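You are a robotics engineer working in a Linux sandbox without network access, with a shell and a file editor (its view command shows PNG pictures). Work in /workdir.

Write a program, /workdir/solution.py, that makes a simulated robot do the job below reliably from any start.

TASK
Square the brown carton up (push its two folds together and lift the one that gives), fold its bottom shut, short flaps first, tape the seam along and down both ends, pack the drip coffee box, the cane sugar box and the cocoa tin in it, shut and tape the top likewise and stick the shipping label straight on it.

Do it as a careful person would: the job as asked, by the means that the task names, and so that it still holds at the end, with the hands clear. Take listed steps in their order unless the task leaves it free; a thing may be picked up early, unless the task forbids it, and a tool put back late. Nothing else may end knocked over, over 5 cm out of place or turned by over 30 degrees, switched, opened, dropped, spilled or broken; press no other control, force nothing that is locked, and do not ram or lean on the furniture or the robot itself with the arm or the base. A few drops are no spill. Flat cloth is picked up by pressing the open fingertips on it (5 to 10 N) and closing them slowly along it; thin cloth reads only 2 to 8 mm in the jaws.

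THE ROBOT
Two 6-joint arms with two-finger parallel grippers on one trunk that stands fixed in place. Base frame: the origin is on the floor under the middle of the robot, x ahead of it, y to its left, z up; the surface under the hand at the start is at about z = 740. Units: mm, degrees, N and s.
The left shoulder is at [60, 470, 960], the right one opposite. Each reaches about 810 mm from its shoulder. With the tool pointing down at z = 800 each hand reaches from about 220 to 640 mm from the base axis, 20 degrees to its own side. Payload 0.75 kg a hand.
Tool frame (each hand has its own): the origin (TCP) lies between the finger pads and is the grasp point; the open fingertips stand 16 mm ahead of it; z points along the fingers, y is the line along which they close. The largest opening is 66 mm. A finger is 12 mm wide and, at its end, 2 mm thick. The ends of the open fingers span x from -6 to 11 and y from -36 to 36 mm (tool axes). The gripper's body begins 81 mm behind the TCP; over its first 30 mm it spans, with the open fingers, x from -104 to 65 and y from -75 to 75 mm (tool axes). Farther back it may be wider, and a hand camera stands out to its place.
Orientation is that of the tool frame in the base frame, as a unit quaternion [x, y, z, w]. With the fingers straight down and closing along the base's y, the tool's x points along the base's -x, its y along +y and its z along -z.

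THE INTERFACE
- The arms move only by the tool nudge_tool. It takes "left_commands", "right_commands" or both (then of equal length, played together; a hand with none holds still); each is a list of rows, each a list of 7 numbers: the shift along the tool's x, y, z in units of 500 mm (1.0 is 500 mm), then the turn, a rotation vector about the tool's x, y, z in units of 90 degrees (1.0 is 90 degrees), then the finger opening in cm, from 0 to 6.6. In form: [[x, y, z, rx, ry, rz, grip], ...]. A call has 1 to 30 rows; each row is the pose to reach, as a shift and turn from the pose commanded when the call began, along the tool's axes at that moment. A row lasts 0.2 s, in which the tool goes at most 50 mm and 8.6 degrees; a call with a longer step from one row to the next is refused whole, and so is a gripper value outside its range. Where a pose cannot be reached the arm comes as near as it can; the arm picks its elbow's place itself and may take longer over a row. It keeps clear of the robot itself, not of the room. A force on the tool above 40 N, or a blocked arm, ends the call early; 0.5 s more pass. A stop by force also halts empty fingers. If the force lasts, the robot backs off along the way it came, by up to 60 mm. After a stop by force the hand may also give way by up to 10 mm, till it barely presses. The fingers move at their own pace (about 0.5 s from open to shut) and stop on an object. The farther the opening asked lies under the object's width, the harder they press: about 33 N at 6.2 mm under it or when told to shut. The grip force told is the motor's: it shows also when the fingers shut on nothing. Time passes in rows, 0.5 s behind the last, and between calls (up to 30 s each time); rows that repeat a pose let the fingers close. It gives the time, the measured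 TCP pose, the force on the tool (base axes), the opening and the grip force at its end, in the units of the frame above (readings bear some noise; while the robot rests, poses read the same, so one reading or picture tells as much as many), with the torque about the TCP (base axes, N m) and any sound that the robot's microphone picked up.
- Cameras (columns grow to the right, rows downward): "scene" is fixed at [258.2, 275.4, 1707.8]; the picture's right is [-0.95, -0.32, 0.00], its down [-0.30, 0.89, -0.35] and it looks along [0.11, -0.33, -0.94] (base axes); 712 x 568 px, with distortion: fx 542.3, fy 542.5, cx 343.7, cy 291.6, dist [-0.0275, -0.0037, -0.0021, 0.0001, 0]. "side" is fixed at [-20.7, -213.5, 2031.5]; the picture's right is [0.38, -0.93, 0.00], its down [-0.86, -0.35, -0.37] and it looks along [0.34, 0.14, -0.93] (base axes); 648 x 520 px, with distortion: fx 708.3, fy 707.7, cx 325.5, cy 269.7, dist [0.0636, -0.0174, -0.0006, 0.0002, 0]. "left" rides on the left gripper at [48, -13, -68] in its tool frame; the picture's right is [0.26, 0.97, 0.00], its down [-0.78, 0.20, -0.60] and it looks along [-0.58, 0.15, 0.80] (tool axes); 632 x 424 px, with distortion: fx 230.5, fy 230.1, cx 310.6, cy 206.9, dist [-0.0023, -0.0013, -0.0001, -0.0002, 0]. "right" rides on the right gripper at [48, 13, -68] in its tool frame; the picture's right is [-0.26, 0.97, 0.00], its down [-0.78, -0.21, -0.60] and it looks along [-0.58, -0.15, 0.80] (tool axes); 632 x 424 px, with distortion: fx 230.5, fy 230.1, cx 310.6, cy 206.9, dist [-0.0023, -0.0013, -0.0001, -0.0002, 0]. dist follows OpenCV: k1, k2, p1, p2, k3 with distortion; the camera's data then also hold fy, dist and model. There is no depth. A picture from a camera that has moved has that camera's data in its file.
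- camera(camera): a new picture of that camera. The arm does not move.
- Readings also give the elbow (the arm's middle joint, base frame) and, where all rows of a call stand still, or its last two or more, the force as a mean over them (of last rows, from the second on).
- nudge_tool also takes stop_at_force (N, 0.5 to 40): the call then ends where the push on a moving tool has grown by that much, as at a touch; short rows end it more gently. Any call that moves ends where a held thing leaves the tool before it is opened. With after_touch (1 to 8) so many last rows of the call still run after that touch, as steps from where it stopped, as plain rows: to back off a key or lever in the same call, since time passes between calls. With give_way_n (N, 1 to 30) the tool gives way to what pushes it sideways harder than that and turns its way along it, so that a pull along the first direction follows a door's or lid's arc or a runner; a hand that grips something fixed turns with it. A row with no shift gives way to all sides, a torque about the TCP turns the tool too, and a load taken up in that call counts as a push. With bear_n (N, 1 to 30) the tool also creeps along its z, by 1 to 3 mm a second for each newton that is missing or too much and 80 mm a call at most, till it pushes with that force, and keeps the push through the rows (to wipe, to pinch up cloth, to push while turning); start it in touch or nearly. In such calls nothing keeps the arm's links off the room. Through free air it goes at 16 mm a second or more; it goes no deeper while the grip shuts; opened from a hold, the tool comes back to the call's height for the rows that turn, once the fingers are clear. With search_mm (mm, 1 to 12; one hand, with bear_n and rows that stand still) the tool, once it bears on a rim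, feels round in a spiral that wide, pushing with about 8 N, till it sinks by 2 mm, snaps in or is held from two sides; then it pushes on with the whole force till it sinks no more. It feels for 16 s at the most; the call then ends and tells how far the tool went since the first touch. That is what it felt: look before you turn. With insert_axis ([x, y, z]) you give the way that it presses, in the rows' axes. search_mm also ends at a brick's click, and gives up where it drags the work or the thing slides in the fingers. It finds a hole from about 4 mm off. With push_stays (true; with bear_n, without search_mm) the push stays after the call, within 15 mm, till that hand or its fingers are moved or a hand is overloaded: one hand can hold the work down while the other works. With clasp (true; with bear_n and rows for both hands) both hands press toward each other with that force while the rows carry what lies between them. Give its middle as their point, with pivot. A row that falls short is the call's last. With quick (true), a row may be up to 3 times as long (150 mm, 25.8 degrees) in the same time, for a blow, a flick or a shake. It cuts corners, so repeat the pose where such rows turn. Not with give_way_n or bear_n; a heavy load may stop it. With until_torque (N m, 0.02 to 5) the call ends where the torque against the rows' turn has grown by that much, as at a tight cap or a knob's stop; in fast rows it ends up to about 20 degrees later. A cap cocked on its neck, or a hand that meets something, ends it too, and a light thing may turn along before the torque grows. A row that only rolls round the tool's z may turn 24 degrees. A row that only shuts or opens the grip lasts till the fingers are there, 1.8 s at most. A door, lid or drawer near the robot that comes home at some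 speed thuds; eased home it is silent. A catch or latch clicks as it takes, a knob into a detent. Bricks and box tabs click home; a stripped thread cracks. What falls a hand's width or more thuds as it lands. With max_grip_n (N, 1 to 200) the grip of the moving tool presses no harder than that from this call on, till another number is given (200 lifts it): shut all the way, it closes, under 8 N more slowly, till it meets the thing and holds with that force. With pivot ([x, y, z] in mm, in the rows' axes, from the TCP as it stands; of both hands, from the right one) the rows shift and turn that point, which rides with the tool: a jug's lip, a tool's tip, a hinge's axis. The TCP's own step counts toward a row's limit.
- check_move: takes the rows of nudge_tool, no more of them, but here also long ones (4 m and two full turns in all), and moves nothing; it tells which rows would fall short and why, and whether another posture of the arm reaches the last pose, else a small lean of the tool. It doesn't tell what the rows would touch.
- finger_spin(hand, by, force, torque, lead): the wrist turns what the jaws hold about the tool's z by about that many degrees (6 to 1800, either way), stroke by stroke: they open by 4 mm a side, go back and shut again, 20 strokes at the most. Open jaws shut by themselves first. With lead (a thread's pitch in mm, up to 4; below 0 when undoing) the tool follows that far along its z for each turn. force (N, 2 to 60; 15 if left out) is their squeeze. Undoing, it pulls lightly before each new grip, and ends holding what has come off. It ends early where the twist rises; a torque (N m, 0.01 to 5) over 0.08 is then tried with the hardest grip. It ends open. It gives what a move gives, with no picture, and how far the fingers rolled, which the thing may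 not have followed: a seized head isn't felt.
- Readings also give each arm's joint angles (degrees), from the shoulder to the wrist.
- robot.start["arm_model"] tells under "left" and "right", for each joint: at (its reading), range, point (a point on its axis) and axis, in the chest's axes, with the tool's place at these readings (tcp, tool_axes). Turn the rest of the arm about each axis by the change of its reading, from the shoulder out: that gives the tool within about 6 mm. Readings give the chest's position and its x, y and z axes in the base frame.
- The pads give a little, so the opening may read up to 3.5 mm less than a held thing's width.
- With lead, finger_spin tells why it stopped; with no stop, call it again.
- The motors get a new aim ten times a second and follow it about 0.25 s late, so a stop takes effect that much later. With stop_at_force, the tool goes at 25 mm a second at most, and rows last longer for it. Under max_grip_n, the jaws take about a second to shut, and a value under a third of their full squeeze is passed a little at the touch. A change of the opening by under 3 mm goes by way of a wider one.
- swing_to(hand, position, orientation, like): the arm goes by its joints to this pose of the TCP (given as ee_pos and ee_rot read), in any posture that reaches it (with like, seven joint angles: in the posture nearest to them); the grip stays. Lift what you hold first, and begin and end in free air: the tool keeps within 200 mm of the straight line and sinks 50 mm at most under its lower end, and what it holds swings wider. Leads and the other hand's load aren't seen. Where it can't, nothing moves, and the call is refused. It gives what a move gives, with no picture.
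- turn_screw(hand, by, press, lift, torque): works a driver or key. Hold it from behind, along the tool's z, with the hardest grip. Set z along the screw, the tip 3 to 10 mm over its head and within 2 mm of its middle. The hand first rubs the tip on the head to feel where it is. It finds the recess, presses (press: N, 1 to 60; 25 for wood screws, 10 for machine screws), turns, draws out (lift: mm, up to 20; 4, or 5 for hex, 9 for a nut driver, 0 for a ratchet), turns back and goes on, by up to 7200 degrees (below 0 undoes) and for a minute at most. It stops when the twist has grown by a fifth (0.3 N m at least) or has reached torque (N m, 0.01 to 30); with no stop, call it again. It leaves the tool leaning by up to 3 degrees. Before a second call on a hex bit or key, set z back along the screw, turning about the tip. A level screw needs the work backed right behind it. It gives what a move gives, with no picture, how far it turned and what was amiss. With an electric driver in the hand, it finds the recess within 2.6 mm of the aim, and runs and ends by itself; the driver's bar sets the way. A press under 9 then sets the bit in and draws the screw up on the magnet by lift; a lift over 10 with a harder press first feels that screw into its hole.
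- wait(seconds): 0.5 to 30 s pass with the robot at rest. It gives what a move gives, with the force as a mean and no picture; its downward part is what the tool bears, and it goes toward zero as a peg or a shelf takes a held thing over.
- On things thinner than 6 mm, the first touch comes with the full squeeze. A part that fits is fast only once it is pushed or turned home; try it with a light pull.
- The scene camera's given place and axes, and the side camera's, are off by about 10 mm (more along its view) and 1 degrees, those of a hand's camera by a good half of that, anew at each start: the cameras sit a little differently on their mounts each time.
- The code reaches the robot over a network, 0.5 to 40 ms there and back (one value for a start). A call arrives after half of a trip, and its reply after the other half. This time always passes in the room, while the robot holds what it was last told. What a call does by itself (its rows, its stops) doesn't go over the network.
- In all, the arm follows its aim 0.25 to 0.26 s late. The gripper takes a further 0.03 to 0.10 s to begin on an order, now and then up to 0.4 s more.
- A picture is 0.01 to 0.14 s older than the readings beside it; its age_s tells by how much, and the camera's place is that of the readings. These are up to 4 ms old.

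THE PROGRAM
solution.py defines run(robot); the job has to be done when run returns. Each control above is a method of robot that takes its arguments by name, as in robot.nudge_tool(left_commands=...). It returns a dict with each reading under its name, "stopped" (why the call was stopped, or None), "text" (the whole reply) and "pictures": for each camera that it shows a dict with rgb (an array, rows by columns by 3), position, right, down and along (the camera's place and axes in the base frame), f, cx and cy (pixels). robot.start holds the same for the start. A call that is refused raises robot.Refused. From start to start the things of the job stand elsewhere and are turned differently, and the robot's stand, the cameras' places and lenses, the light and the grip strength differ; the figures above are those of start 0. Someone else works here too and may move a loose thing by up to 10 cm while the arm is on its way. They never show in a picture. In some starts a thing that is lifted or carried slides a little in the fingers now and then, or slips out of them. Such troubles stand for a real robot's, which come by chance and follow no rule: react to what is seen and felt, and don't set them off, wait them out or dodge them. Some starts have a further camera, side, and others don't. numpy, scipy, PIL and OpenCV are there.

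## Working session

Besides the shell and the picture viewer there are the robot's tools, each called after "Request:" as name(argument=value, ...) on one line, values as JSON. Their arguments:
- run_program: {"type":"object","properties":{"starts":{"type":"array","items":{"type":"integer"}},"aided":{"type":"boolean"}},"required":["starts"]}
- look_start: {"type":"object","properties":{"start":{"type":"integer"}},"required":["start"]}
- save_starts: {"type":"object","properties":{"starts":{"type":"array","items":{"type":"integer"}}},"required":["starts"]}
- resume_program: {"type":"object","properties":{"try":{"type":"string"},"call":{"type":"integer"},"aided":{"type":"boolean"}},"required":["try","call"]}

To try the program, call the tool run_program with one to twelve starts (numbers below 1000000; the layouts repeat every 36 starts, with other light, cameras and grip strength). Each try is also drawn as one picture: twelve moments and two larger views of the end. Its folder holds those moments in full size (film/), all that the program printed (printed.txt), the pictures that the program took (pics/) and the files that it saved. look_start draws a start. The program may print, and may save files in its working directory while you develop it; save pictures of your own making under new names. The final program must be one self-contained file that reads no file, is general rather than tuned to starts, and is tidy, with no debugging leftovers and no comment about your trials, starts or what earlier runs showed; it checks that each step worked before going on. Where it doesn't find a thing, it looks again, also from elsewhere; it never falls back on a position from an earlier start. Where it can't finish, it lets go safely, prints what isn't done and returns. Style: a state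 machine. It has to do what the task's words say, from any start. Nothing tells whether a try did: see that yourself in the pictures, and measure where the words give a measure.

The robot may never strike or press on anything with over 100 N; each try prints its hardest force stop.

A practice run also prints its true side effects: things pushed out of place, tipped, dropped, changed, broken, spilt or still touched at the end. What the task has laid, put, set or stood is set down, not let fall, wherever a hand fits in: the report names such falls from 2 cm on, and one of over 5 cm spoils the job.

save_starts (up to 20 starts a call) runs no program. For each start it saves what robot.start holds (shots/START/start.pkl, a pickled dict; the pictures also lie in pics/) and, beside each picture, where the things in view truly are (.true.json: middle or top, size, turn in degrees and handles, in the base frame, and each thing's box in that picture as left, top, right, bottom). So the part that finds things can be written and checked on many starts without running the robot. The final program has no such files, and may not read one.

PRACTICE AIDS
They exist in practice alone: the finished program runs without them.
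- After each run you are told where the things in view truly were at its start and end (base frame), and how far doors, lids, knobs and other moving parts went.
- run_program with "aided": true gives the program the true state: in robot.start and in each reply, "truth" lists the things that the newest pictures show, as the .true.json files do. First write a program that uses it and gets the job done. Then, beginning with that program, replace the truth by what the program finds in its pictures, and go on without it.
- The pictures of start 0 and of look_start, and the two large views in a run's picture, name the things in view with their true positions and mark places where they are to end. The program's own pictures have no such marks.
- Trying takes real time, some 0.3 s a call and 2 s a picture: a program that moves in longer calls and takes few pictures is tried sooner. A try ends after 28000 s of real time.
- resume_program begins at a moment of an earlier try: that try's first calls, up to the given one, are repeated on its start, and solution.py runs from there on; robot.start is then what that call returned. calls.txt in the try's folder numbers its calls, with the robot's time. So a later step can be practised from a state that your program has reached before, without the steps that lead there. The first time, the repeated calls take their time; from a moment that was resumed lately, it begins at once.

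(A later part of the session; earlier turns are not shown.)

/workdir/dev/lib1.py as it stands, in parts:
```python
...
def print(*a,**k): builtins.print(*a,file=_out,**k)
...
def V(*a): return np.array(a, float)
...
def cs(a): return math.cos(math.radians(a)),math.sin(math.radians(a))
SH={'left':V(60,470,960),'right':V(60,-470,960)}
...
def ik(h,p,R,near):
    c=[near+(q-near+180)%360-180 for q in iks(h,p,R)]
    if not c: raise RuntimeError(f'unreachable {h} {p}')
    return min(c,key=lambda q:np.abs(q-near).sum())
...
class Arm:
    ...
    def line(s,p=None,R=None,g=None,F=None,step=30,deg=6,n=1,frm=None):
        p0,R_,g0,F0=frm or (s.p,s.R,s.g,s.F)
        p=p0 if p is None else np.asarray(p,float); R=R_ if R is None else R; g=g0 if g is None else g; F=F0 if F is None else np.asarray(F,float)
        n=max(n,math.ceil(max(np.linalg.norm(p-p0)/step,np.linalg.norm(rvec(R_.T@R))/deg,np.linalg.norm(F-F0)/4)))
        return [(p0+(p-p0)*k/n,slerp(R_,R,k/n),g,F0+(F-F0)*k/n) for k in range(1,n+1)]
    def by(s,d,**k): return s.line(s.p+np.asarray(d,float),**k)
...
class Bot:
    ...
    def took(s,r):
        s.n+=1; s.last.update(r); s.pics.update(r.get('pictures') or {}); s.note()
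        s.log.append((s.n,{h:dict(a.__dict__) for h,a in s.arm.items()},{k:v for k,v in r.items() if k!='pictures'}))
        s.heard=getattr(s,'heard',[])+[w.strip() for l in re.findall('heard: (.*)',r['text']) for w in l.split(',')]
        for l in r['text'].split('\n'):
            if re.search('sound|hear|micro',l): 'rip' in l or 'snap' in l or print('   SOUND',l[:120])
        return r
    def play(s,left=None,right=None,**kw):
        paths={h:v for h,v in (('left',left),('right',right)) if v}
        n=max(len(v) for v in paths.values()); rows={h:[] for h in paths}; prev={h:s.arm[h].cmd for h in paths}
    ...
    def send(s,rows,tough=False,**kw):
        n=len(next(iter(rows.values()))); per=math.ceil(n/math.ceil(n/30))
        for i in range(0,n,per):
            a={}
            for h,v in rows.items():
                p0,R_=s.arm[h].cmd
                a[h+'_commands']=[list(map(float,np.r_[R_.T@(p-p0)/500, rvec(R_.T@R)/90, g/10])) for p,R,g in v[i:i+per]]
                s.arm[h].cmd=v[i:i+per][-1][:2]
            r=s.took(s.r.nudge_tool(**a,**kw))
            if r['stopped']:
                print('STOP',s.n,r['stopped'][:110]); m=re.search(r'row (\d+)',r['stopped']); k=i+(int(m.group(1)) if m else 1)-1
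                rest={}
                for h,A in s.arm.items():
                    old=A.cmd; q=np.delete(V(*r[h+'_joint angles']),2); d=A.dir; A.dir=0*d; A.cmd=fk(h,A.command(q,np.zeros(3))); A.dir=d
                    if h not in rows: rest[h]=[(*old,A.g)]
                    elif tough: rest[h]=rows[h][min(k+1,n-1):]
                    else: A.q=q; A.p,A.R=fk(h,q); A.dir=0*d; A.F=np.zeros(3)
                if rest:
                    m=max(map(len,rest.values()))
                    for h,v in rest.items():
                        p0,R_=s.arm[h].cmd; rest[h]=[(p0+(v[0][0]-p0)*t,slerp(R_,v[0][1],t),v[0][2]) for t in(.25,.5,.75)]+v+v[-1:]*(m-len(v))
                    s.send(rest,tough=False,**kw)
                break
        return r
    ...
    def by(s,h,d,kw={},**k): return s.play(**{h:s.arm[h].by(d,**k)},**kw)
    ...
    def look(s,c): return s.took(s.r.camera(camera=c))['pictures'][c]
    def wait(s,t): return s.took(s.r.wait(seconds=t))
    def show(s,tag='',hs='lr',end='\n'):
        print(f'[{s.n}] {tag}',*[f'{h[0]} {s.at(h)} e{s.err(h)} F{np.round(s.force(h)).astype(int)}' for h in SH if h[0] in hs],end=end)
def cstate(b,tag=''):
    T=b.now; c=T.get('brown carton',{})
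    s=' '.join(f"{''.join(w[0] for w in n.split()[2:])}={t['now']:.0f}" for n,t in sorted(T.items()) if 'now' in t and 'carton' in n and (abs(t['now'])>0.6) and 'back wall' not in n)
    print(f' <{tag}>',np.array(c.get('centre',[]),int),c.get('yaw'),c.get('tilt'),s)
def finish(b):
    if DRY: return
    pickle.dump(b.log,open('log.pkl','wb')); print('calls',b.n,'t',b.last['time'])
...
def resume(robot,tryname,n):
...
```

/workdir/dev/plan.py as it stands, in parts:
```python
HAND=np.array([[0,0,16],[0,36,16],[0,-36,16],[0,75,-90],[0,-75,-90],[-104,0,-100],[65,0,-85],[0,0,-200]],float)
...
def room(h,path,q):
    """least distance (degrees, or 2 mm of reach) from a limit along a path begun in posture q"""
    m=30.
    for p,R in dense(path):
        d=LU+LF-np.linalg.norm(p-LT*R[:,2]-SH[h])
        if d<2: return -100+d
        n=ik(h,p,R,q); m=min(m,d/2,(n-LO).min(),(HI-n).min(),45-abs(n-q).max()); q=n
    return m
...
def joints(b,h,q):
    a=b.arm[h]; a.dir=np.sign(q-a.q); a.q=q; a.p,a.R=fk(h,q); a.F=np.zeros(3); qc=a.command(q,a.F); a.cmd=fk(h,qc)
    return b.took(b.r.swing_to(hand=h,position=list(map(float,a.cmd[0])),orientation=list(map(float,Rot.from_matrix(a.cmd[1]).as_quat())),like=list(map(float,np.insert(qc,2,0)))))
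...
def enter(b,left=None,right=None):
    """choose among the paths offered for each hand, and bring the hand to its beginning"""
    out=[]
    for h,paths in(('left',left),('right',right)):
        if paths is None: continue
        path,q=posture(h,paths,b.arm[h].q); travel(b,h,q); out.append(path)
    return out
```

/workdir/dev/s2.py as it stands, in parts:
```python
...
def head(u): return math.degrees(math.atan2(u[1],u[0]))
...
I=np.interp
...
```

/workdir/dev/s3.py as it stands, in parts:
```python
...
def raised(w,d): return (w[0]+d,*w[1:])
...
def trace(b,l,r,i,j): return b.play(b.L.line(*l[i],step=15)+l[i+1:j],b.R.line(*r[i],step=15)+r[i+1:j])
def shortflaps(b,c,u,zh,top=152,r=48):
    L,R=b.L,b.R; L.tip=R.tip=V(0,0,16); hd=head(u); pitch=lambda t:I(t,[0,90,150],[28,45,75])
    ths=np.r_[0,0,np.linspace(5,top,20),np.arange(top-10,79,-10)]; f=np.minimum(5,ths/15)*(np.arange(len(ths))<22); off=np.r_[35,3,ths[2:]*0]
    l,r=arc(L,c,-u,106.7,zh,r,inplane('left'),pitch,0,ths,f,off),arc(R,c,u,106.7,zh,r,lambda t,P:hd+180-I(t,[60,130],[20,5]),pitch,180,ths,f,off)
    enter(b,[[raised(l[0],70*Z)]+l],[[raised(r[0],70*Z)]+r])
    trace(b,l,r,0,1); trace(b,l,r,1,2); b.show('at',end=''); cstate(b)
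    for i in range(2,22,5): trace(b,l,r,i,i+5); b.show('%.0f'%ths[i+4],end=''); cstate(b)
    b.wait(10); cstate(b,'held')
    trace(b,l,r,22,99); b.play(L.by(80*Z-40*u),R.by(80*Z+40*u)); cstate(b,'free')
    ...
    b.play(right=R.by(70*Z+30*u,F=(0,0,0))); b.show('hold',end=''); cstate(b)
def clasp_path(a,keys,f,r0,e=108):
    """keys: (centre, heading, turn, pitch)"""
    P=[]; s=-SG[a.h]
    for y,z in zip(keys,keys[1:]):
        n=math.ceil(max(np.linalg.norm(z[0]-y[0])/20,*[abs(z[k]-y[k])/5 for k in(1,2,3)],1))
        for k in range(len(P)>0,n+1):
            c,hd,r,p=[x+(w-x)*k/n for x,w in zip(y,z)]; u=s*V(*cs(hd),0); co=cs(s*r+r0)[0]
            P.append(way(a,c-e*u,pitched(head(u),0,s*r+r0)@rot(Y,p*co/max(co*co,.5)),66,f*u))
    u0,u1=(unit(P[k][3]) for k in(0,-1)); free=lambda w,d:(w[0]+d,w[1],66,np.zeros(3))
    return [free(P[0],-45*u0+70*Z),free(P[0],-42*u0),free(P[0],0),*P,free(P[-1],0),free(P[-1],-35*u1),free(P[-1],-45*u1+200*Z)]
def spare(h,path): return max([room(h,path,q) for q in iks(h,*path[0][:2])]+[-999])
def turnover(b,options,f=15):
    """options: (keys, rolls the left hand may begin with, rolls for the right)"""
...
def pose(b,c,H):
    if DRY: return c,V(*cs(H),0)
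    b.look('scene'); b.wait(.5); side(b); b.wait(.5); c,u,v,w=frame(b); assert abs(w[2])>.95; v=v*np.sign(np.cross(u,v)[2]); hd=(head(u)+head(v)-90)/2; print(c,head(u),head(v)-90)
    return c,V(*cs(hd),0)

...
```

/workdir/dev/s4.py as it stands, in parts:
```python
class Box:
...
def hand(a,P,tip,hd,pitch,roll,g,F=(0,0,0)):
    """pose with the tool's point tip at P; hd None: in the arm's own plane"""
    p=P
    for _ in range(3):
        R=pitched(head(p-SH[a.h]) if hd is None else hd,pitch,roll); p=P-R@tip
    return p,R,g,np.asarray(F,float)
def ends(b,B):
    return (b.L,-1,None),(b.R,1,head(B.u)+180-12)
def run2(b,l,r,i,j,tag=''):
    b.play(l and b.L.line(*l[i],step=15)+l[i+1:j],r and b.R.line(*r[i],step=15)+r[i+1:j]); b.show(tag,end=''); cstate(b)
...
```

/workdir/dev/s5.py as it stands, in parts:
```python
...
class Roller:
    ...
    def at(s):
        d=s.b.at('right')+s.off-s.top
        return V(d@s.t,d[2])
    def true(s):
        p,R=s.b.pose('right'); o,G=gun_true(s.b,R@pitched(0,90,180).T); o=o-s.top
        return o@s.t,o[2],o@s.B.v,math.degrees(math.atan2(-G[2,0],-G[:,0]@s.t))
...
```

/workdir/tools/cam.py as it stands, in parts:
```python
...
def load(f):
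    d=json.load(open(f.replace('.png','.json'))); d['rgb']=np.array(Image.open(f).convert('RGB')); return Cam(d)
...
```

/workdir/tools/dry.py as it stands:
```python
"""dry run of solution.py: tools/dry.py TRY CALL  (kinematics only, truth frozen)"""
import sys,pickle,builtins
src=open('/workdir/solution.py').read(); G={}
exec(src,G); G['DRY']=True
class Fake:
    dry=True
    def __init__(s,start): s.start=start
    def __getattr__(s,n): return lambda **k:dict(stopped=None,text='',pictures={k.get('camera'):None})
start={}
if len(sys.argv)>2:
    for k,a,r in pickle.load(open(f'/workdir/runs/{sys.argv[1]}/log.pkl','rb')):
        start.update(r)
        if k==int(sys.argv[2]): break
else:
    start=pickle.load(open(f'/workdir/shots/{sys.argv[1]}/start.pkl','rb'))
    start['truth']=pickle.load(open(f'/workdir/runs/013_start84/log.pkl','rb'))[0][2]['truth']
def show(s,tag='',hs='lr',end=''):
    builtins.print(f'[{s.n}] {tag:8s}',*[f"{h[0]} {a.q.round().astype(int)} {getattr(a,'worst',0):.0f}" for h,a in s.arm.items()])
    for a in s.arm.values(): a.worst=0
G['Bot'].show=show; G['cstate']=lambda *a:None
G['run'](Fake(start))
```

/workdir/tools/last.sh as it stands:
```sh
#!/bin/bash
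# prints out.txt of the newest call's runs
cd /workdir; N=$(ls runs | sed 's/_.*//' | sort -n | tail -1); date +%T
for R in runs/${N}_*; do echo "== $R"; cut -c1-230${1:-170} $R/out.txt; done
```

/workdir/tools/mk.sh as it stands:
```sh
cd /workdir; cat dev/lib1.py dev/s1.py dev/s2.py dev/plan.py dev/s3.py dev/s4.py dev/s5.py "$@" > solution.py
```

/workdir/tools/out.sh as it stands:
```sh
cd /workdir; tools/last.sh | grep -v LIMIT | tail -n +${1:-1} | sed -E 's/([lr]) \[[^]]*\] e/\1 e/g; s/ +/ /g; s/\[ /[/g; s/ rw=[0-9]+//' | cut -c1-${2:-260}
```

View /workdir/start0/pics/000_side.png

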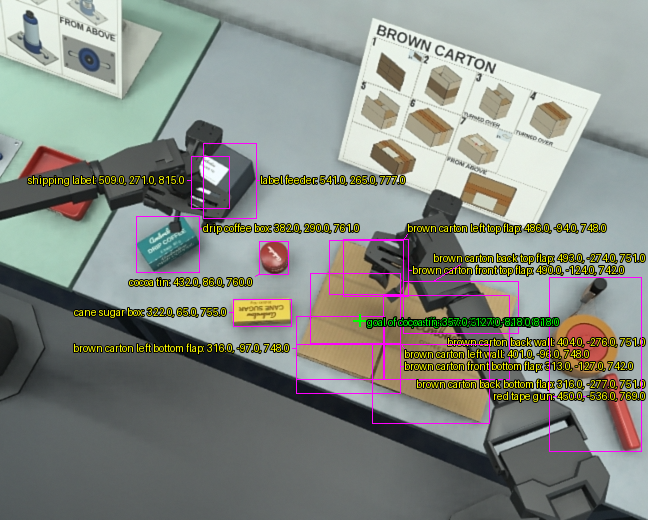

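```bash
cd /workdir; python3 - <<'E'
import re
s=open('dev/plan.py').read()
s=s.replace("n=ik(h,p,R,q); m=min(m,d/2,","P=p+HAND[3:]@R.T; m=min(m,np.maximum(P[:,0]-195,P[:,2]-852).min()/2,(P[:,2].min()-742)/2)\n        n=ik(h,p,R,q); m=min(m,d/2,")
open('dev/plan.py','w').write(s)
s=open('dev/lib1.py').read()
s=s.replace("            if r['stopped']:\n","            for l in r['text'].split('\\n'):\n                if 'out of reach' in l: raise RuntimeError(f'{s.n} {l}')\n            if r['stopped']:\n")
open('dev/lib1.py','w').write(s)
s=open('dev/s3.py').read()
s=s.replace("free(P[0],-45*u0+70*Z),free(P[0],-42*u0)","free(P[0],-30*u0+70*Z),free(P[0],-28*u0)").replace("free(P[-1],-35*u1),free(P[-1],-45*u1+200*Z)","free(P[-1],-25*u1),free(P[-1],-35*u1+200*Z)")
a=s.index('def shortflaps'); e=s.index('def clasp_path'); s=s[:a]+s[e:]
open('dev/s3.py','w').write(s)
E
cat > dev/s6.py <<'E'
def splay(b,B,top=-48,r=56):
    P=[]; mid=V(0,0,16)
    for a,e,hd in ends(b,B):
        alt=[]; a.tip=mid
        for flip in(0,180):
            def on(n,half,th,pitch,off=0):
                co,si=cs(th); m=n*co+Z*si
                return hand(a,B.c+n*(half-r*si)+Z*r*co-m*(4+off),mid,hd,pitch,flip,0,m*min(3.5,-th/8)*(off==0))
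            w=[]
            for n,half,pitch in((-e*B.v,76.7,lambda t:62),(e*B.u,106.7,lambda t:I(t,[top,0],[58,72]))):
                k=lambda t,off=0:on(n,half,t,pitch(t),off)
                w+=[raised(k(0,18),55*Z),k(0,18)]+[k(t) for t in np.linspace(0,top,9)]+[k(top/2,3),k(-5,12),raised(k(-5,12),55*Z)]
            alt.append(w)
        P.append(alt)
    l,r=enter(b,*P)
    for o in(0,14):
        for i,j,t in((0,1,''),(1,3,'at'),(3,7,'half'),(7,11,'out')): run2(b,l,r,o+i,o+j,t)
        b.wait(3); run2(b,l,r,o+11,o+14,'free')
    b.play(right=b.R.by(30*Z+140*B.u))
def pack(b,B,name,u,floor,pitch,depth=14):
    a=b.L; t=b.T[name]; c=V(*t['centre']); size=t['size']; a.tip=mid=V(0,0,16); hd=head(B.u); tin='tin' in name
    top=c*V(1,1,0)+Z*(740+size[2]); own=head(top-SH['left']); w=size[1]; g=min(66,w+20); alt=[]
    for yaw in([own,own+40,own-40] if tin else sorted((t['yaw'],t['yaw']+180),key=lambda y:abs((y-own+180)%360-180))):
        k=lambda P,y,g,F=0:hand(a,P,mid,y,pitch,0,g,-F*Z); P=top-depth*Z; Q=B.at(u,0,0)*V(1,1,0)+Z*(floor+size[2]-depth); U=Q-B.u*np.sign(u)*(0 if tin else 14)
        hi=lambda P:P*V(1,1,0)+Z*(940+size[2])
        alt.append([k(P+120*Z,yaw,g),k(P+35*Z,yaw,g),k(P,yaw,g),k(P,yaw,0),k(hi(P),yaw,0),k(hi(U),hd,0),k(U+85*Z,hd,0),k(U+14*Z,hd,0),k(Q+10*Z,hd,0),k(Q-2*Z,hd,0,1),k(Q-2*Z,hd,w+10),k(U+14*Z,hd,w+10),k(hi(U),hd,w+10)])
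    l,=enter(b,alt)
    for i in range(len(l)):
        b.play(a.line(*l[i],step=12 if i in(2,7,8,9) else 25,n=4 if i in(3,10) else 1))
        if i in(2,4,7,9,10): b.show(str(i),'l',end=''); print(b.last['left_finger_gap'],b.now.get(name,{}).get('centre'),end=''); cstate(b)
        if i==0 or i==6: b.look('left')
E
sed -i 's#dev/s5.py#dev/s5.py dev/s6.py#' tools/mk.sh
cat > dev/e17.py <<'E'
def flip(b,c,u):
    hd=head(u); c3=V(390,-65,795); rs=(-160,-135,-45,-20,0,20,45,135,160,180)
    turnover(b,[([(c,hd,0,p),(c*V(.5,.5,0)+c3*V(.5,.5,0)+921*Z,-65,0,10),(c3*V(1,1,0)+921*Z,-65,k,10),(c3-Z,-56,k,25)],rs,rs) for k in(180,-180) for p in(15,28)])
    return c3
def run(robot):
    b=resume(robot,'044_start120',162)
    try:
        c2=V(364,-60,866.5); H=-56; b.things=[(c2,H,(108,78),925)]
        for a in(b.L,b.R): joints(b,a.h,a.q.copy())
        c3=flip(b,c2,V(*cs(H),0)); c,u=pose(b,c3,H); cstate(b); assert c[2]<800
        b.things=[(c,head(u),(108,78),925)]; splay(b,Box(c,u,845)); c,u=pose(b,c3,H); B=Box(c,u,845)
        for n in('drip coffee box','cane sugar box','cocoa tin'): print(b.T[n])
        pack(b,B,'drip coffee box',40,747,72); pack(b,B,'cane sugar box',40,789,72); pack(b,B,'cocoa tin',-56,747,104); b.look('left'); pose(b,c3,H)
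    finally: finish(b)
E
tools/mk.sh dev/e17.py; python3 tools/dry.py 044_start120 162 2>&1 | tail -70 | cut -c1-170
```

```text
cross [(7, -20), (16, 160)]
cross [(11, -45), (16, 160)]
cross [(-3, 20), (7, -20)]
cross [(5, 135), (7, -20)]
[172] clasp    l [ 47  23 123 -60 -41  85] 551 r [18 38 92 65 76 29] 538
[173] carry    l [ 51  20 131 -21 -52  25] 331 r [ 14  36 100  83  85  -7] 461
[174] carry    l [ 57  20 131  -1 -51 -35] 306 r [ 14  47  84  80 100 -52] 487
[175] carry    l [ 53  27 130 -11 -68 -81] 308 r [ 15  44  81  72  97 -97] 511
[176] carry    l [  45   22  126  -37  -54 -115] 326 r [  14   40   91   77   89 -151] 493
[177] carry    l [  46   38  119  -47  -49 -111] 358 r [  16   53   81   67   78 -156] 496
[184]          l [53 37 56  0 59  0] 559 r [ 41  16  91  29  67 -81] 517
[185] at       l [52 39 63  0 50  0] 555 r [ 41  17 101  32  57 -87] 461
[186] half     l [50 40 63  0 50  0] 546 r [ 42  13 107  33  55 -88] 425
[187] out      l [48 41 63  0 48  0] 546 r [ 42  11 112  34  51 -91] 402
[189] free     l [52 37 56  0 59  0] 560 r [ 41  14  93  29  66 -81] 457
[190]          l [59 25 74  0 63  0] 554 r [ 34  27  71  18  79 -81] 526
[191] at       l [59 24 86  0 52  0] 513 r [ 32  29  77  19  71 -86] 521
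[192] half     l [ 59  17 100   0  38   0] 470 r [ 26  30  79  26  71 -94] 507
[193] out      l [ 59  12 113   0  23   0] 420 r [  21   32   80   34   72 -103] 502
[195] free     l [59 22 79  0 60  0] 503 r [ 32  27  71  19  79 -83] 525
{'name': 'drip coffee box', 'centre': [317.0, 152.0, 761.0], 'size': [105.0, 52.0, 42.0], 'yaw': -160.0, 'tilt': 0, 'foot_top_z': [740.0, 782.0]}
{'name': 'cane sugar box', 'centre': [403.0, 263.0, 755.0], 'size': [108.0, 42.0, 30.0], 'yaw': -139.0, 'tilt': 0, 'foot_top_z': [740.0, 770.0]}
{'name': 'cocoa tin', 'centre': [599.0, 94.0, 760.0], 'size': [54.0, 54.0, 40.0], 'yaw': 92.0, 'tilt': 0, 'foot_top_z': [740.0, 780.0]}
NO ROOM left -102.87469508221048 [ 60.3  13.7 105.  -20.6  59.8  90.5]
[202] 2        l [ 60  28 111 -27  42 101] 414 r [ 16  32  57  19  93 -95] 559
66.0 [317.0, 152.0, 761.0][204] 4        l [ 60   8  94 -18  76  85] 453 r [ 16  32  57  19  93 -95] 0
66.0 [317.0, 152.0, 761.0]Traceback (most recent call last):
  File "/workdir/tools/dry.py", line 21, in <module>
    G['run'](Fake(start))
    ~~~~~~~~^^^^^^^^^^^^^
  File "<string>", line 594, in run
  File "<string>", line 579, in pack
  File "<string>", line 98, in play
  File "<string>", line 60, in step
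  File "<string>", line 41, in ik
RuntimeError: unreachable left [394.9 -64.6 997.2]
```

```bash
cd /workdir; python3 - <<'E'
s=open('dev/s6.py').read()
s=s.replace("hi=lambda P:P*V(1,1,0)+Z*(940+size[2])","hi=lambda P:P*V(1,1,0)+Z*(940+size[2]-depth); up=lambda P,y,g:hand(a,hi(P),mid,y,pitch-14*tin,0,g)")
s=s.replace("k(hi(P),yaw,0),k(hi(U),hd,0)","up(P,yaw,0),up(U,hd,0)").replace("k(hi(U),hd,w+10)])","k(U+85*Z,hd,w+10),up(U,hd,w+10)])")
open('dev/s6.py','w').write(s)
s=open('dev/e17.py').read()
s=s.replace("V(390,-65,795)","V(375,-15,795)").replace(",747,72)",",747,66)").replace(",789,72)",",789,66)")
open('dev/e17.py','w').write(s)
E
tools/mk.sh dev/e17.py; python3 tools/dry.py 044_start120 162 2>&1 | grep -v name| tail -70 | cut -c1-170
```

```text
cross [(4, -20), (16, 160)]
cross [(4, -20), (16, 160)]
cross [(-3, 160), (7, -20)]
cross [(5, 135), (7, -20)]
[172] clasp    l [ 47  23 123 -60 -41 -95] 551 r [  18   38   92   65   76 -151] 538
[173] carry    l [ 47  24 136 -25 -71 -97] 332 r [  18   41   88   77   90 -120] 476
[174] carry    l [ 57  19 139   2 -62 -56] 279 r [ 19  48  78  77  99 -67] 508
[175] carry    l [ 49  16 139 -18 -56   2] 267 r [ 19  41  95  89  88 -26] 502
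[176] carry    l [ 40  18 136 -41 -59  63] 281 r [20 40 91 81 85 30] 466
[177] carry    l [ 41  35 129 -48 -54  64] 314 r [22 53 81 70 74 26] 498
[185]          l [52 26 75  0 51  0] 514 r [ 47  20  84  28  66 -74] 516
[186] at       l [50 29 81  0 42  0] 509 r [ 48  21  94  31  56 -80] 483
[187] half     l [48 30 80  0 42  0] 500 r [ 48  17 101  32  53 -81] 448
[188] out      l [46 31 80  0 41  0] 500 r [ 49  15 106  33  50 -83] 425
[190] free     l [51 26 75  0 51  0] 515 r [ 47  18  87  28  65 -74] 479
[191]          l [57 15 89  0 58  0] 508 r [ 40  31  64  17  80 -74] 543
[192] at       l [ 57  15 100   0  47   0] 466 r [ 38  33  72  18  72 -79] 538
[193] half     l [ 57   9 112   0  34   0] 422 r [ 32  32  75  26  70 -88] 521
[194] out      l [ 57   4 124   0  20   0] 373 r [ 27  33  78  34  69 -97] 512
[196] free     l [57 12 93  0 55  0] 457 r [ 38  30  65  19  80 -77] 540
[203] 2        l [ 63  29 111 -36  43 111] 409 r [ 22  32  56  19  92 -89] 561
66.0 [317.0, 152.0, 761.0][205] 4        l [ 63   8  98 -25  73  91] 440 r [ 22  32  56  19  92 -89] 0
66.0 [317.0, 152.0, 761.0][209] 7        l [57 45 74 -1 37  2] 556 r [ 22  32  56  19  92 -89] 0
66.0 [317.0, 152.0, 761.0][211] 9        l [57 49 69 -1 38  2] 531 r [ 22  32  56  19  92 -89] 0
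66.0 [317.0, 152.0, 761.0][212] 10       l [57 49 69 -1 38  2] 531 r [ 22  32  56  19  92 -89] 0
66.0 [317.0, 152.0, 761.0][221] 2        l [ 44  30 113 -38  42 114] 556 r [ 22  32  56  19  92 -89] 0
66.0 [403.0, 263.0, 755.0][223] 4        l [ 44   8 101 -25  71  93] 429 r [ 22  32  56  19  92 -89] 0
66.0 [403.0, 263.0, 755.0][227] 7        l [57 42 73 -1 41  2] 551 r [ 22  32  56  19  92 -89] 0
66.0 [403.0, 263.0, 755.0][229] 9        l [57 46 68 -1 41  1] 533 r [ 22  32  56  19  92 -89] 0
66.0 [403.0, 263.0, 755.0][230] 10       l [57 46 68 -1 41  1] 532 r [ 22  32  56  19  92 -89] 0
66.0 [403.0, 263.0, 755.0]NO ROOM left -999 None
Traceback (most recent call last):
  File "/workdir/tools/dry.py", line 21, in <module>
    G['run'](Fake(start))
    ~~~~~~~~^^^^^^^^^^^^^
  File "<string>", line 594, in run
  File "<string>", line 577, in pack
  File "<string>", line 332, in enter
  File "<string>", line 304, in posture
RuntimeError: out of reach left [602.2  91.8 901.5]
```

```bash
cd /workdir; cat tools/layout.py | head -30; python3 - <<'E'
import sys; sys.path.insert(0,'tools')
import numpy as np, json, glob
def things(s):
    T={}
    for f in glob.glob(f'shots/{s}/**/*.true.json',recursive=True):
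        d=json.load(open(f)); d=d['things'] if isinstance(d,dict) else d
        for t in d: T[t['name']]=t
    return T
for s in range(36):
    T=things(s); o=[]
    for n in('drip coffee box','cane sugar box','cocoa tin','label feeder'):
        t=T.get(n)
        if not t: o.append('-'); continue
        c=np.array(t['centre'][:2]); d=c-[60,470]; own=np.degrees(np.arctan2(d[1],d[0]))
        o.append('%d,%d D%d'%(*c,np.hypot(*d))+('' if 'tin' in n else ' y%d'%((t['yaw']-own+90)%180-90 if 'feed' not in n else t['yaw'])))
    print(s,' | '.join(o))
E
```

```text
import json,glob,numpy as np,cv2,math
def things(s):
    T={}
    for f in glob.glob(f'/workdir/shots/{s}/pics/*.true.json'):
        d=json.load(open(f))
        for t in (d['things'] if isinstance(d,dict) else d): T.setdefault(t['name'],t)
    return T
if __name__=='__main__':
    k=.24; W,H=int(1300*k),int(700*k); im=np.full((H*6,W*6,3),255,np.uint8)
    for s in range(36):
        T=things(s); o=np.array([(s%6)*W,(s//6)*H])
        px=lambda p:(o+np.array([(550-p[1])*k,(830-p[0])*k])).astype(int)
        def rect(c,yaw,a,b,col,th=1):
            u=np.array([math.cos(math.radians(yaw)),math.sin(math.radians(yaw))]); v=np.array([-u[1],u[0]]); c=np.array(c[:2])
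            cv2.polylines(im,[np.array([px(c+u*i*a/2+v*j*b/2) for i,j in((-1,-1),(1,-1),(1,1),(-1,1))])],True,col,th); return u
        cv2.rectangle(im,tuple(o),tuple(o+[W,H]),(200,200,200))
        for x in(200,400,600): cv2.line(im,tuple(px((x,550))),tuple(px((x,-750))),(230,230,230))
        for y in(-400,-200,0,200): cv2.line(im,tuple(px((130,y))),tuple(px((830,y))),(230,230,230) if y else (160,160,160))
        w=T['brown carton inside']; yaw=w['yaw']; u=np.array([math.cos(math.radians(yaw)),math.sin(math.radians(yaw))]); c=np.array(w['top'][:2])+44*np.array([-u[1],u[0]])
        rect(c+75*u,yaw,360,251,(40,110,170),2)
        for n,col in(('drip coffee box',(130,130,0)),('cane sugar box',(0,190,220)),('cocoa tin',(0,0,220)),('label feeder',(0,0,0)),('red tape gun',(0,0,160))):
            if n in T: t=T[n]; rect(t['centre'],t['yaw'],*t['size'][:2],col,2)
        for n,t in T.items():
            if 'carton' not in n and n not in('drip coffee box','cane sugar box','cocoa tin','label feeder','red tape gun','shipping label') and 'size' in t and 'centre' in t: rect(t['centre'],t['yaw'],*t['size'][:2],(0,160,0))
        cv2.putText(im,str(s),tuple(o+[3,14]),0,.5,(0,0,0))
    cv2.imwrite('/workdir/view/m.png',im)
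0 382,290 D368 y-3 | 322,65 D482 y-8 | 432,86 D534 | 541,265 D522 y-101
1 377,73 D508 y49 | 350,178 D411 y-83 | 530,62 D622 | 500,233 D499 y-78
2 336,79 D478 y58 | 337,180 D401 y-88 | 437,17 D589 | 575,53 D662 y-88
3 526,113 D587 y12 | 487,302 D458 y-54 | 353,168 D420 | 640,282 D609 y-106
4 334,14 D531 y-31 | 325,164 D404 y47 | 437,-28 D624 | 501,146 D547 y-116
5 415,275 D405 y40 | 421,144 D486 y41 | 583,-57 D742 | 592,188 D602 y-78
6 334,21 D526 y-51 | 476,-62 D675 y40 | 331,163 D409 | 492,147 D539 y-87
7 345,76 D486 y-7 | 451,177 D488 y-34 | 465,59 D577 | 581,176 D598 y-88
8 390,93 D501 y58 | 467,304 D439 y89 | 494,102 D569 | -
9 390,138 D468 y54 | 378,299 D361 y69 | 576,54 D662 | 617,177 D629 y-84
10 361,79 D493 y-75 | 393,242 D403 y28 | 495,87 D579 | 564,208 D568 y-90
11 416,12 D580 y23 | 358,115 D463 y58 | 550,-42 D708 | 564,108 D620 y-90
12 317,152 D408 y71 | 403,263 D400 y72 | 599,94 D657 | 564,258 D546 y-90
13 555,0 D682 y37 | 426,87 D529 y-35 | 295,224 D340 | 620,177 D632 y-84
14 377,-43 D603 y0 | 390,131 D473 y-10 | 580,-39 D727 | -
15 366,59 D512 y55 | 340,168 D411 y79 | 469,174 D504 | 608,127 D646 y-125
16 323,15 D525 y-10 | 351,242 D369 y-38 | 464,45 D586 | -
17 327,72 D479 y51 | 379,243 D391 y30 | 442,165 D488 | 581,127 D623 y-111
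18 349,1 D550 y-16 | 357,162 D427 y79 | 447,-31 D633 | 494,92 D575 y-90
19 567,156 D596 y-69 | 353,207 D393 y-22 | 455,178 D491 | 556,302 D523 y-80
20 345,-44 D587 y-70 | 410,250 D413 y-23 | 525,32 D638 | 612,175 D625 y-118
21 390,65 D522 y61 | 319,227 D355 y-70 | 460,199 D483 | 601,239 D588 y-103
22 413,121 D496 y-49 | 408,286 D393 y-56 | 523,109 D587 | 625,248 D607 y-121
23 320,110 D444 y-6 | 426,206 D451 y-37 | 571,60 D655 | -
24 256,26 D485 y84 | 390,54 D530 y35 | 311,159 D399 | 469,172 D506 y-84
25 352,211 D390 y24 | 469,259 D460 y89 | 591,87 D654 | 614,208 D612 y-90
26 306,79 D461 y-25 | 337,245 D356 y86 | 520,18 D644 | 506,200 D521 y-87
27 479,223 D486 y-32 | 335,78 D478 y-58 | 438,91 D535 | 584,65 D662 y-91
28 403,221 D423 y42 | 573,12 D687 y57 | 415,-46 D626 | 585,151 D614 y-86
29 471,125 D536 y28 | 492,-19 D652 y-49 | 330,12 D531 | -
30 370,121 D466 y-68 | 538,265 D520 y12 | 501,72 D594 | 663,134 D690 y-81
31 329,159 D411 y10 | 558,140 D597 y12 | 362,325 D335 | 582,274 D557 y-93
32 345,38 D517 y-24 | 342,154 D423 y30 | 511,39 D623 | -
33 315,28 D510 y43 | 357,259 D364 y-9 | 499,38 D615 | 584,191 D593 y-63
34 331,40 D508 y25 | 355,294 D343 y-4 | 340,163 D415 | 587,95 D646 y-117
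35 326,68 D482 y46 | 408,183 D451 y-33 | 555,-44 D713 | 572,161 D598 y-86
```

```bash
cd /workdir; python3 - <<'E'
s=open('dev/s6.py').read()
a=s.index('def pack')
s=s[:a]+'''def pack(b,B,name,u,floor,pitch,off=0,depth=14):
    a=b.L; t=b.T[name]; c=V(*t['centre']); size=t['size']; a.tip=mid=V(0,0,16); hd=head(B.u); tin='tin' in name
    top=c*V(1,1,0)+Z*(740+size[2]); own=head(top-SH['left']); w=size[1]; g=min(66,w+20); alt=[]
    for yaw in([own,own+40,own-40] if tin else sorted((t['yaw'],t['yaw']+180),key=lambda y:abs((y-own+180)%360-180))):
        k=lambda P,y,g,F=0,dp=0:hand(a,P,mid,y,pitch-dp,0,g,-F*Z); P=top-depth*Z+off*V(*cs(yaw),0); Q=B.at(u+off,0,0)*V(1,1,0)+Z*(floor+size[2]-depth); U=Q-B.u*np.sign(u)*(8 if tin else 14)
        up=lambda P,y,g:k(P*V(1,1,0)+Z*(942+size[2]-depth),y,g,0,14)
        alt.append([k(P+120*Z,yaw,g,0,12),k(P+35*Z,yaw,g),k(P,yaw,g),k(P,yaw,0),k(P+20*Z,yaw,0),up(P,yaw,0),up(U,hd,0),k(U+85*Z,hd,0),k(U+14*Z,hd,0),k(Q+10*Z,hd,0),k(Q-2*Z,hd,0,1),k(Q-2*Z,hd,w+10),k(Q+18*Z,hd,w+10),k(U+85*Z,hd,w+10),up(U,hd,w+10)])
    l,=enter(b,alt)
    for i in range(len(l)):
        b.play(a.line(*l[i],step=12 if i in(2,8,9,10) else 25,n=4 if i in(3,11) else 1))
        if i in(2,5,8,10,11): b.show(str(i),'l',end=''); print(b.last['left_finger_gap'],b.now.get(name,{}).get('centre'),b.now.get(name,{}).get('tilt'),end=''); cstate(b)
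        if i==0 or i==6: b.look('left')
'''
s=s.replace("def splay(b,B,top=-48","def splay(b,B,top=-55")
open('dev/s6.py','w').write(s)
s=open('dev/e17.py').read()
s=s.replace("40,747,66)","-42,747,85,28)").replace("40,789,66)","-42,789,85,28)").replace("-56,747,104","55,747,70")
open('dev/e17.py','w').write(s)
E
tools/mk.sh dev/e17.py; python3 tools/dry.py 044_start120 162 2>&1 | grep -v name| tail -n +20 | sed 's/ r \[.*//' | cut -c1-120
```

```text
[196] free     l [57 12 93  0 55  0] 458
[204] 2        l [ 50  29 105  -7  44  75] 421
66.0 [317.0, 152.0, 761.0] 0[207] 5        l [ 57   9  95 -19  72  82] 451
66.0 [317.0, 152.0, 761.0] 0[211] 8        l [57 52 56  0 67  1] 571
66.0 [317.0, 152.0, 761.0] 0[213] 10       l [57 50 63  0 62  1] 554
66.0 [317.0, 152.0, 761.0] 0[214] 11       l [57 50 63  0 62  1] 546
66.0 [317.0, 152.0, 761.0] 0[223] 2        l [ 30  30 108  -7  41  76] 571
66.0 [403.0, 263.0, 755.0] 0[226] 5        l [ 37   8  98 -20  70  84] 439
66.0 [403.0, 263.0, 755.0] 0[230] 8        l [57 50 54  0 71  1] 578
66.0 [403.0, 263.0, 755.0] 0[232] 10       l [57 48 62  0 66  1] 557
66.0 [403.0, 263.0, 755.0] 0[233] 11       l [57 48 62  0 66  1] 549
66.0 [403.0, 263.0, 755.0] 0[242] 2        l [35 62 43  0 55  0] 585
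66.0 [599.0, 94.0, 760.0] 0[245] 5        l [35 39 52  0 55  0] 584
66.0 [599.0, 94.0, 760.0] 0[249] 8        l [57 52 60  0 49  1] 561
66.0 [599.0, 94.0, 760.0] 0[251] 10       l [57 55 56  0 49  1] 560
66.0 [599.0, 94.0, 760.0] 0[252] 11       l [57 55 56  0 49  1] 560
66.0 [599.0, 94.0, 760.0] 0
```

Request:
resume_program(try="044_start120", call=162, aided=true)

```text
start 120: the program ran to its end; ended at 400 s after 105 calls; force stops 2, the hardest at 44 N; side effects: cane sugar box was let fall 2 cm into its place; picture: runs/045_start120/film.png
truly, at the start (base frame, mm): brown carton middle [433.0, -47.0, 742.0], turned -90.0 degrees; drip coffee box middle [317.0, 152.0, 761.0], turned -160.0 degrees; brown carton inside top [388.0, -47.0, 818.0], turned -90.0 degrees; cane sugar box middle [403.0, 263.0, 755.0], turned -139.0 degrees; cocoa tin middle [599.0, 94.0, 760.0], turned 92.0 degrees; shipping label middle [531.0, 258.0, 815.0], turned -90.0 degrees; brown carton front bottom flap middle [344.0, -47.0, 742.0], turned to 0.0 degrees (shut 90.0, open 0.0); brown carton left bottom flap middle [348.0, -17.0, 748.0], turned to 0.0 degrees (shut 90.0, open 0.0); brown carton back bottom flap middle [344.0, -197.0, 751.0], turned to 0.0 degrees (shut 90.0, open 0.0); brown carton left wall middle [433.0, -17.0, 748.0], turned to 2.0 degrees (shut 90.0, open 0.0); brown carton back wall middle [433.0, -197.0, 751.0], turned to 178.0 degrees (shut 90.0, open 0.0); brown carton left top flap middle [518.0, -17.0, 748.0], turned to 0.0 degrees (shut 90.0, open 0.0); brown carton front top flap middle [522.0, -47.0, 742.0], turned to 0.0 degrees (shut 90.0, open 0.0); brown carton back top flap middle [522.0, -197.0, 751.0],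 turned to 0.0 degrees (shut 90.0, open 0.0); label feeder middle [564.0, 258.0, 777.0], turned -90.0 degrees
truly, at the end (base frame, mm): brown carton middle [437.0, 35.0, 792.0], turned -60.0 degrees; drip coffee box middle [333.0, 66.0, 802.0], turned 122.0 degrees; cane sugar box middle [358.0, 16.0, 798.0], turned 122.0 degrees; cocoa tin middle [410.0, -65.0, 767.0], turned 71.0 degrees; shipping label middle [531.0, 258.0, 815.0], turned -90.0 degrees; brown carton right top flap middle [434.0, -113.0, 872.0], turned to -30.9 degrees (shut 90.0, open 0.0); brown carton front top flap middle [452.0, 43.0, 877.0], turned to -26.1 degrees (shut 90.0, open 0.0); brown carton back top flap middle [292.0, -50.0, 878.0], turned to -23.0 degrees (shut 90.0, open 0.0); brown carton right wall middle [424.0, -96.0, 792.0], turned to 89.4 degrees (shut 90.0, open 0.0); brown carton back wall middle [305.0, -43.0, 792.0], turned to 90.6 degrees (shut 90.0, open 0.0); brown carton left top flap middle [307.0, 106.0, 871.0], turned to -32.7 degrees (shut 90.0, open 0.0); brown carton right bottom flap middle [405.0, -63.0, 745.0], turned to 89.7 degrees (shut 90.0, open 0.0); brown carton front bottom flap middle [404.0, 16.0, 742.0], turned to 90.0 degrees (shut 90.0, open 0.0); brown carton left wall middle [317.0, 89.0, 792.0], turned to 89.4 degrees (shut 90.0, open 0.0); brown carton back bottom flap middle [338.0, -24.0, 742.0], turned to 90.0 degrees (shut 90.0, open 0.0); brown carton left bottom flap middle [337.0, 56.0, 745.0], turned to 89.7 degrees (shut 90.0, open 0.0)
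truly, parts that move: brown carton front bottom flap turns from 90 (shut) to 0 (open) degrees: 0 at the start, 0 to 90.3 on the way, 90 at the end; brown carton left bottom flap turns from 90 (shut) to 0 (open) degrees: 0 at the start, 0 to 90 on the way, 89.7 at the end; brown carton back bottom flap turns from 90 (shut) to 0 (open) degrees: 0 at the start, 0 to 90.3 on the way, 90 at the end; brown carton left wall turns from 90 (shut) to 0 (open) degrees: 2 at the start, 2 to 89.5 on the way, 89.4 at the end; brown carton back wall turns from 90 (shut) to 0 (open) degrees: 178 at the start, 90.5 to 178 on the way, 90.6 at the end; brown carton left top flap turns from 90 (shut) to 0 (open) degrees: 0 at the start, -66.8 to 0 on the way, -32.7 at the end; brown carton front top flap turns from 90 (shut) to 0 (open) degrees: 0 at the start, -51.3 to 1.8 on the way, -26.1 at the end; brown carton back top flap turns from 90 (shut) to 0 (open) degrees: 0 at the start, -45.9 to 0.9 on the way, -23 at the end
```

```bash
cd /workdir; tools/out.sh 1 200
```

```text
21:05:27
== runs/045_start120
cross [(4, -20), (16, 160)]
cross [(4, -20), (16, 160)]
cross [(-3, 160), (7, -20)]
cross [(5, 135), (7, -20)]
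[172] clasp l e[-1. -1. 0.2] F[-11 18 1] r e[2.5 -3.4 4.1] F[12 -15 -1] <> [303 -107 866] -56.0 90 bbf=90 btf=1 fbf=90 lbf=90 lw=89 rbf=90
[173] carry l e[-5. -4.4 4.9] F[-6 11 2] r e[0.5 1.3 0.5] F[4 -14 0] <> [308 -67 962] -65.0 118 bbf=90 fbf=90 ftf=1 lbf=90 lw=89 rbf=90
[174] carry l e[-0.8 -3.6 10.2] F[-5 12 0] r e[1.2 -0.5 -6.9] F[8 -14 -3] <> [360 -37 1002] -67.0 169 bbf=90 fbf=90 ftf=1 lbf=90 lw=89 rbf=90
[175] carry l e[3. 0.5 4.8] F[-9 20 3] r e[-3.4 -2. -6.1] F[12 -15 -6] <> [419 2 985] -67.0 141 bbf=90 fbf=90 ftf=1 lbf=90 lw=89 rbf=90
[176] carry l e[-3. -1.6 2.7] F[-10 17 2] r e[-0.4 -2.2 -2.2] F[2 -17 0] <> [446 22 925] -61.0 91 bbf=90 btf=1 fbf=90 ftf=1 lbf=90 lw=89 rbf=90
STOP 177 stopped in row 8 (left hand): the force on the tool passed its limit at 44 N (the readings are from after the 
[177] carry l e[-0.2 0.6 -0.1] F[-1 2 6] r e[-0.2 -0.6 0.2] F[4 0 -3] <> [447 25 806] -56.0 88 bbf=90 btf=1 fbf=90 ftf=1 lbf=90 lw=90 rbf=90
STOP 178 stopped in row 2 (left hand): the force on the tool passed its limit at 40 N (the readings are from after the 
 <free> [446 23 792] -55.0 90 bbf=90 btf=1 fbf=90 ftf=1 lbf=90 lw=90 rbf=90
[383.8 -22.1 792. ] -55.253213157859214 -55.5298755871876
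 <> [446 23 792] -55.0 90 btf=1 fbf=90 ftf=1 lbf=90 lw=90 rbf=90
[189] l e[-2.6 -2.6 0.6] F[-3 5 -1] r e[-0.2 2. 1. ] F[-3 -3 0] <> [446 23 792] -55.0 90 bbf=90 btf=1 fbf=90 ftf=1 lbf=90 lw=90
[190] at l e[-6.9 -5.5 1. ] F[-6 3 0] r e[0.5 0.6 2.7] F[5 5 -1] <> [444 20 792] -56.0 90 bbf=90 btf=-5 fbf=90 ftf=-5 lbf=90 lw=90
[191] half l e[-9. -9.5 1.3] F[-9 0 2] r e[0.1 0.1 2.2] F[6 5 1] <> [443 17 792] -57.0 90 bbf=90 btf=-24 fbf=90 ftf=-22 lbf=90 lw=90
[192] out l e[-8.9 -11. 2.8] F[-2 -4 6] r e[1.5 1.5 5.5] F[4 4 5] <> [445 16 792] -57.0 90 bbf=90 btf=-45 fbf=90 ftf=-50 lbf=90 lw=89
[194] free l e[-2.3 -1.9 -0.6] F[0 -1 -2] r e[2.9 0.4 2.4] F[0 1 -2] <> [445 20 792] -56.0 90 bbf=90 btf=-23 fbf=90 ftf=-26 lbf=90 lw=89
[195] l e[-2.2 1. -0. ] F[3 -4 0] r e[0.3 -1.8 1.3] F[-5 -3 -2] <> [445 20 792] -56.0 90 btf=-23 fbf=90 ftf=-26 lbf=90 lw=89 rbf=90
[196] at l e[-0.2 -1.8 0.4] F[5 -6 -1] r e[-7. 2.3 2.2] F[5 6 -1] <> [443 20 792] -57.0 90 btf=-23 fbf=90 ftf=-26 lbf=90 ltf=-11 lw=89 rbf=90 rtf=-10
[197] half l e[-2.4 1. -2.9] F[6 -7 0] r e[1.8 -3.9 1.2] F[-1 3 4] <> [442 24 792] -56.0 90 btf=-23 fbf=90 ftf=-26 lbf=90 ltf=-34 lw=89 rbf=90 rtf=-37
[198] out l e[-2.4 -0.6 -0.6] F[2 -6 1] r e[-0.4 -1.5 -1.4] F[0 2 4] <> [442 25 792] -56.0 90 btf=-23 fbf=90 ftf=-26 lbf=90 ltf=-58 lw=89 rbf=90 rtf=-58
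[200] free l e[-0.2 1.1 1.2] F[-1 0 -2] r e[-2.1 2.4 3.6] F[1 0 -2] <> [442 25 792] -56.0 90 btf=-23 fbf=90 ftf=-26 lbf=90 ltf=-31 lw=89 rbf=90 rtf=-31
[378.8 -18.7 792. ] -56.23444400714209 -56.16290854375472
{'name': 'drip coffee box', 'centre': [301.0, 173.0, 761.0], 'size': [105.0, 52.0, 42.0], 'yaw': -160.0, 'tilt': 0, 'foot_top_z': [740.0, 782.0]}
{'name': 'cane sugar box', 'centre': [403.0, 263.0, 755.0], 'size': [108.0, 42.0, 30.0], 'yaw': -139.0, 'tilt': 0, 'foot_top_z': [740.0, 770.0]}
{'name': 'cocoa tin', 'centre': [599.0, 94.0, 760.0], 'size': [54.0, 54.0, 40.0], 'yaw': 92.0, 'tilt': 0, 'foot_top_z': [740.0, 780.0]}
[211] 2 l e[0.3 0.8 2.8] F[-1 0 4]65.8 [301.0, 173.0, 761.0] 0 <> [471 -25 809] -60.0 90 btf=-23 fbf=90 ftf=-26 lbf=90 ltf=-67 lw=89 rbf=90 rtf=-31
[214] 5 l e[1. 1.1 1.9] F[0 0 -4]50.9 [304.0, 177.0, 956.0] 14 <> [485 -50 792] -60.0 90 bbf=90 btf=-23 fbf=90 ftf=-26 ltf=-33 lw=89 rbf=90 rtf=-31
[218] 8 l e[3. -2.4 7.1] F[-1 -1 6]50.6 [367.0, 11.0, 811.0] 44 <> [465 -14 837] -61.0 90 bbf=90 btf=-23 fbf=90 ftf=-26 lbf=90 ltf=-33 lw=89 rbf=90 rtf=-31
[220] 10 l e[3.1 -6.1 12.8] F[0 -1 13]50.9 [360.0, 17.0, 805.0] 54 <> [462 -7 836] -59.0 90 bbf=90 btf=-23 fbf=90 ftf=-26 lbf=90 ltf=-33 lw=89 rbf=90 rtf=-31
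[221] 11 l e[-0.3 -0.6 -0.5] F[-2 2 3]62.2 [370.0, 1.0, 805.0] 76 <> [473 -25 811] -59.0 90 bbf=90 btf=-23 fbf=90 ftf=-26 lbf=90 ltf=-39 lw=89 rbf=90 rtf=-31
[230] 2 l e[-1.5 0.6 0.6] F[0 0 2]62.2 [403.0, 263.0, 755.0] 0 <> [469 -27 792] -62.0 90 btf=-23 ftf=-26 lbf=90 ltf=-33 lw=89 rbf=90 rtf=-31
[233] 5 l e[0.3 -0.7 1.7] F[0 -1 -3]41.9 [405.0, 264.0, 951.0] 15 <> [469 -27 792] -62.0 90 btf=-23 ftf=-26 ltf=-33 lw=89 rbf=90 rtf=-31
[237] 8 l e[6.5 -17.6 42.3] F[3 -6 23]41.9 [371.0, -7.0, 871.0] 22 <> [469 -24 792] -61.0 90 bbf=90 btf=-23 fbf=90 ftf=-26 lbf=90 ltf=-33 lw=89 rtf=-31
[239] 10 l e[-3.5 -0.7 -4.3] F[1 0 4]41.5 [359.0, 14.0, 824.0] 53 <> [437 35 792] -60.0 90 bbf=90 btf=-23 fbf=90 ftf=-26 lbf=90 ltf=-33 lw=89 rbf=90 rtf=-31
[240] 11 l e[-5. 0.8 -6.2] F[-3 4 1]52.5 [361.0, 12.0, 799.0] 67 <> [437 35 792] -60.0 90 bbf=90 btf=-23 fbf=90 ftf=-26 lbf=90 ltf=-33 lw=89 rbf=90 rtf=-31
[249] 2 l e[-2.4 -1.6 0.7] F[0 -1 1]65.8 [599.0, 94.0, 760.0] 0 <> [437 35 792] -60.0 90 bbf=90 fbf=90 ftf=-26 lbf=90 ltf=-33 lw=89 rbf=90 rtf=-31
[252] 5 l e[-2.2 -2.5 -2.8] F[-1 -1 -4]53.2 [600.0, 91.0, 958.0] 14 <> [437 35 792] -60.0 90 btf=-23 fbf=90 ftf=-26 ltf=-33 lw=89 rbf=90 rtf=-31
[256] 8 l e[-4.1 -0.8 -0.8] F[-1 1 1]53.2 [404.0, -57.0, 779.0] 0 <> [437 35 792] -60.0 90 bbf=90 btf=-23 fbf=90 ftf=-26 lbf=90 ltf=-33 lw=89 rbf=90 rtf=-31
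[258] 10 l e[-2.3 -2.6 3.2] F[-1 3 7]53.2 [410.0, -65.0, 767.0] 0 <> [437 35 792] -60.0 90 bbf=90 btf=-23 fbf=90 ftf=-26 lbf=90 ltf=-33 lw=89 rbf=90 rtf=-31
[259] 11 l e[-4.7 1.6 -8. ] F[-4 6 0]64.0 [410.0, -65.0, 767.0] 0 <> [437 35 792] -60.0 90 bbf=90 btf=-23 fbf=90 ftf=-26 lbf=90 ltf=-33 lw=89 rbf=90 rtf=-31
[370.7 -3.3 792. ] -60.01836063115067 -58.931181044696444
calls 267 t 400.2
```

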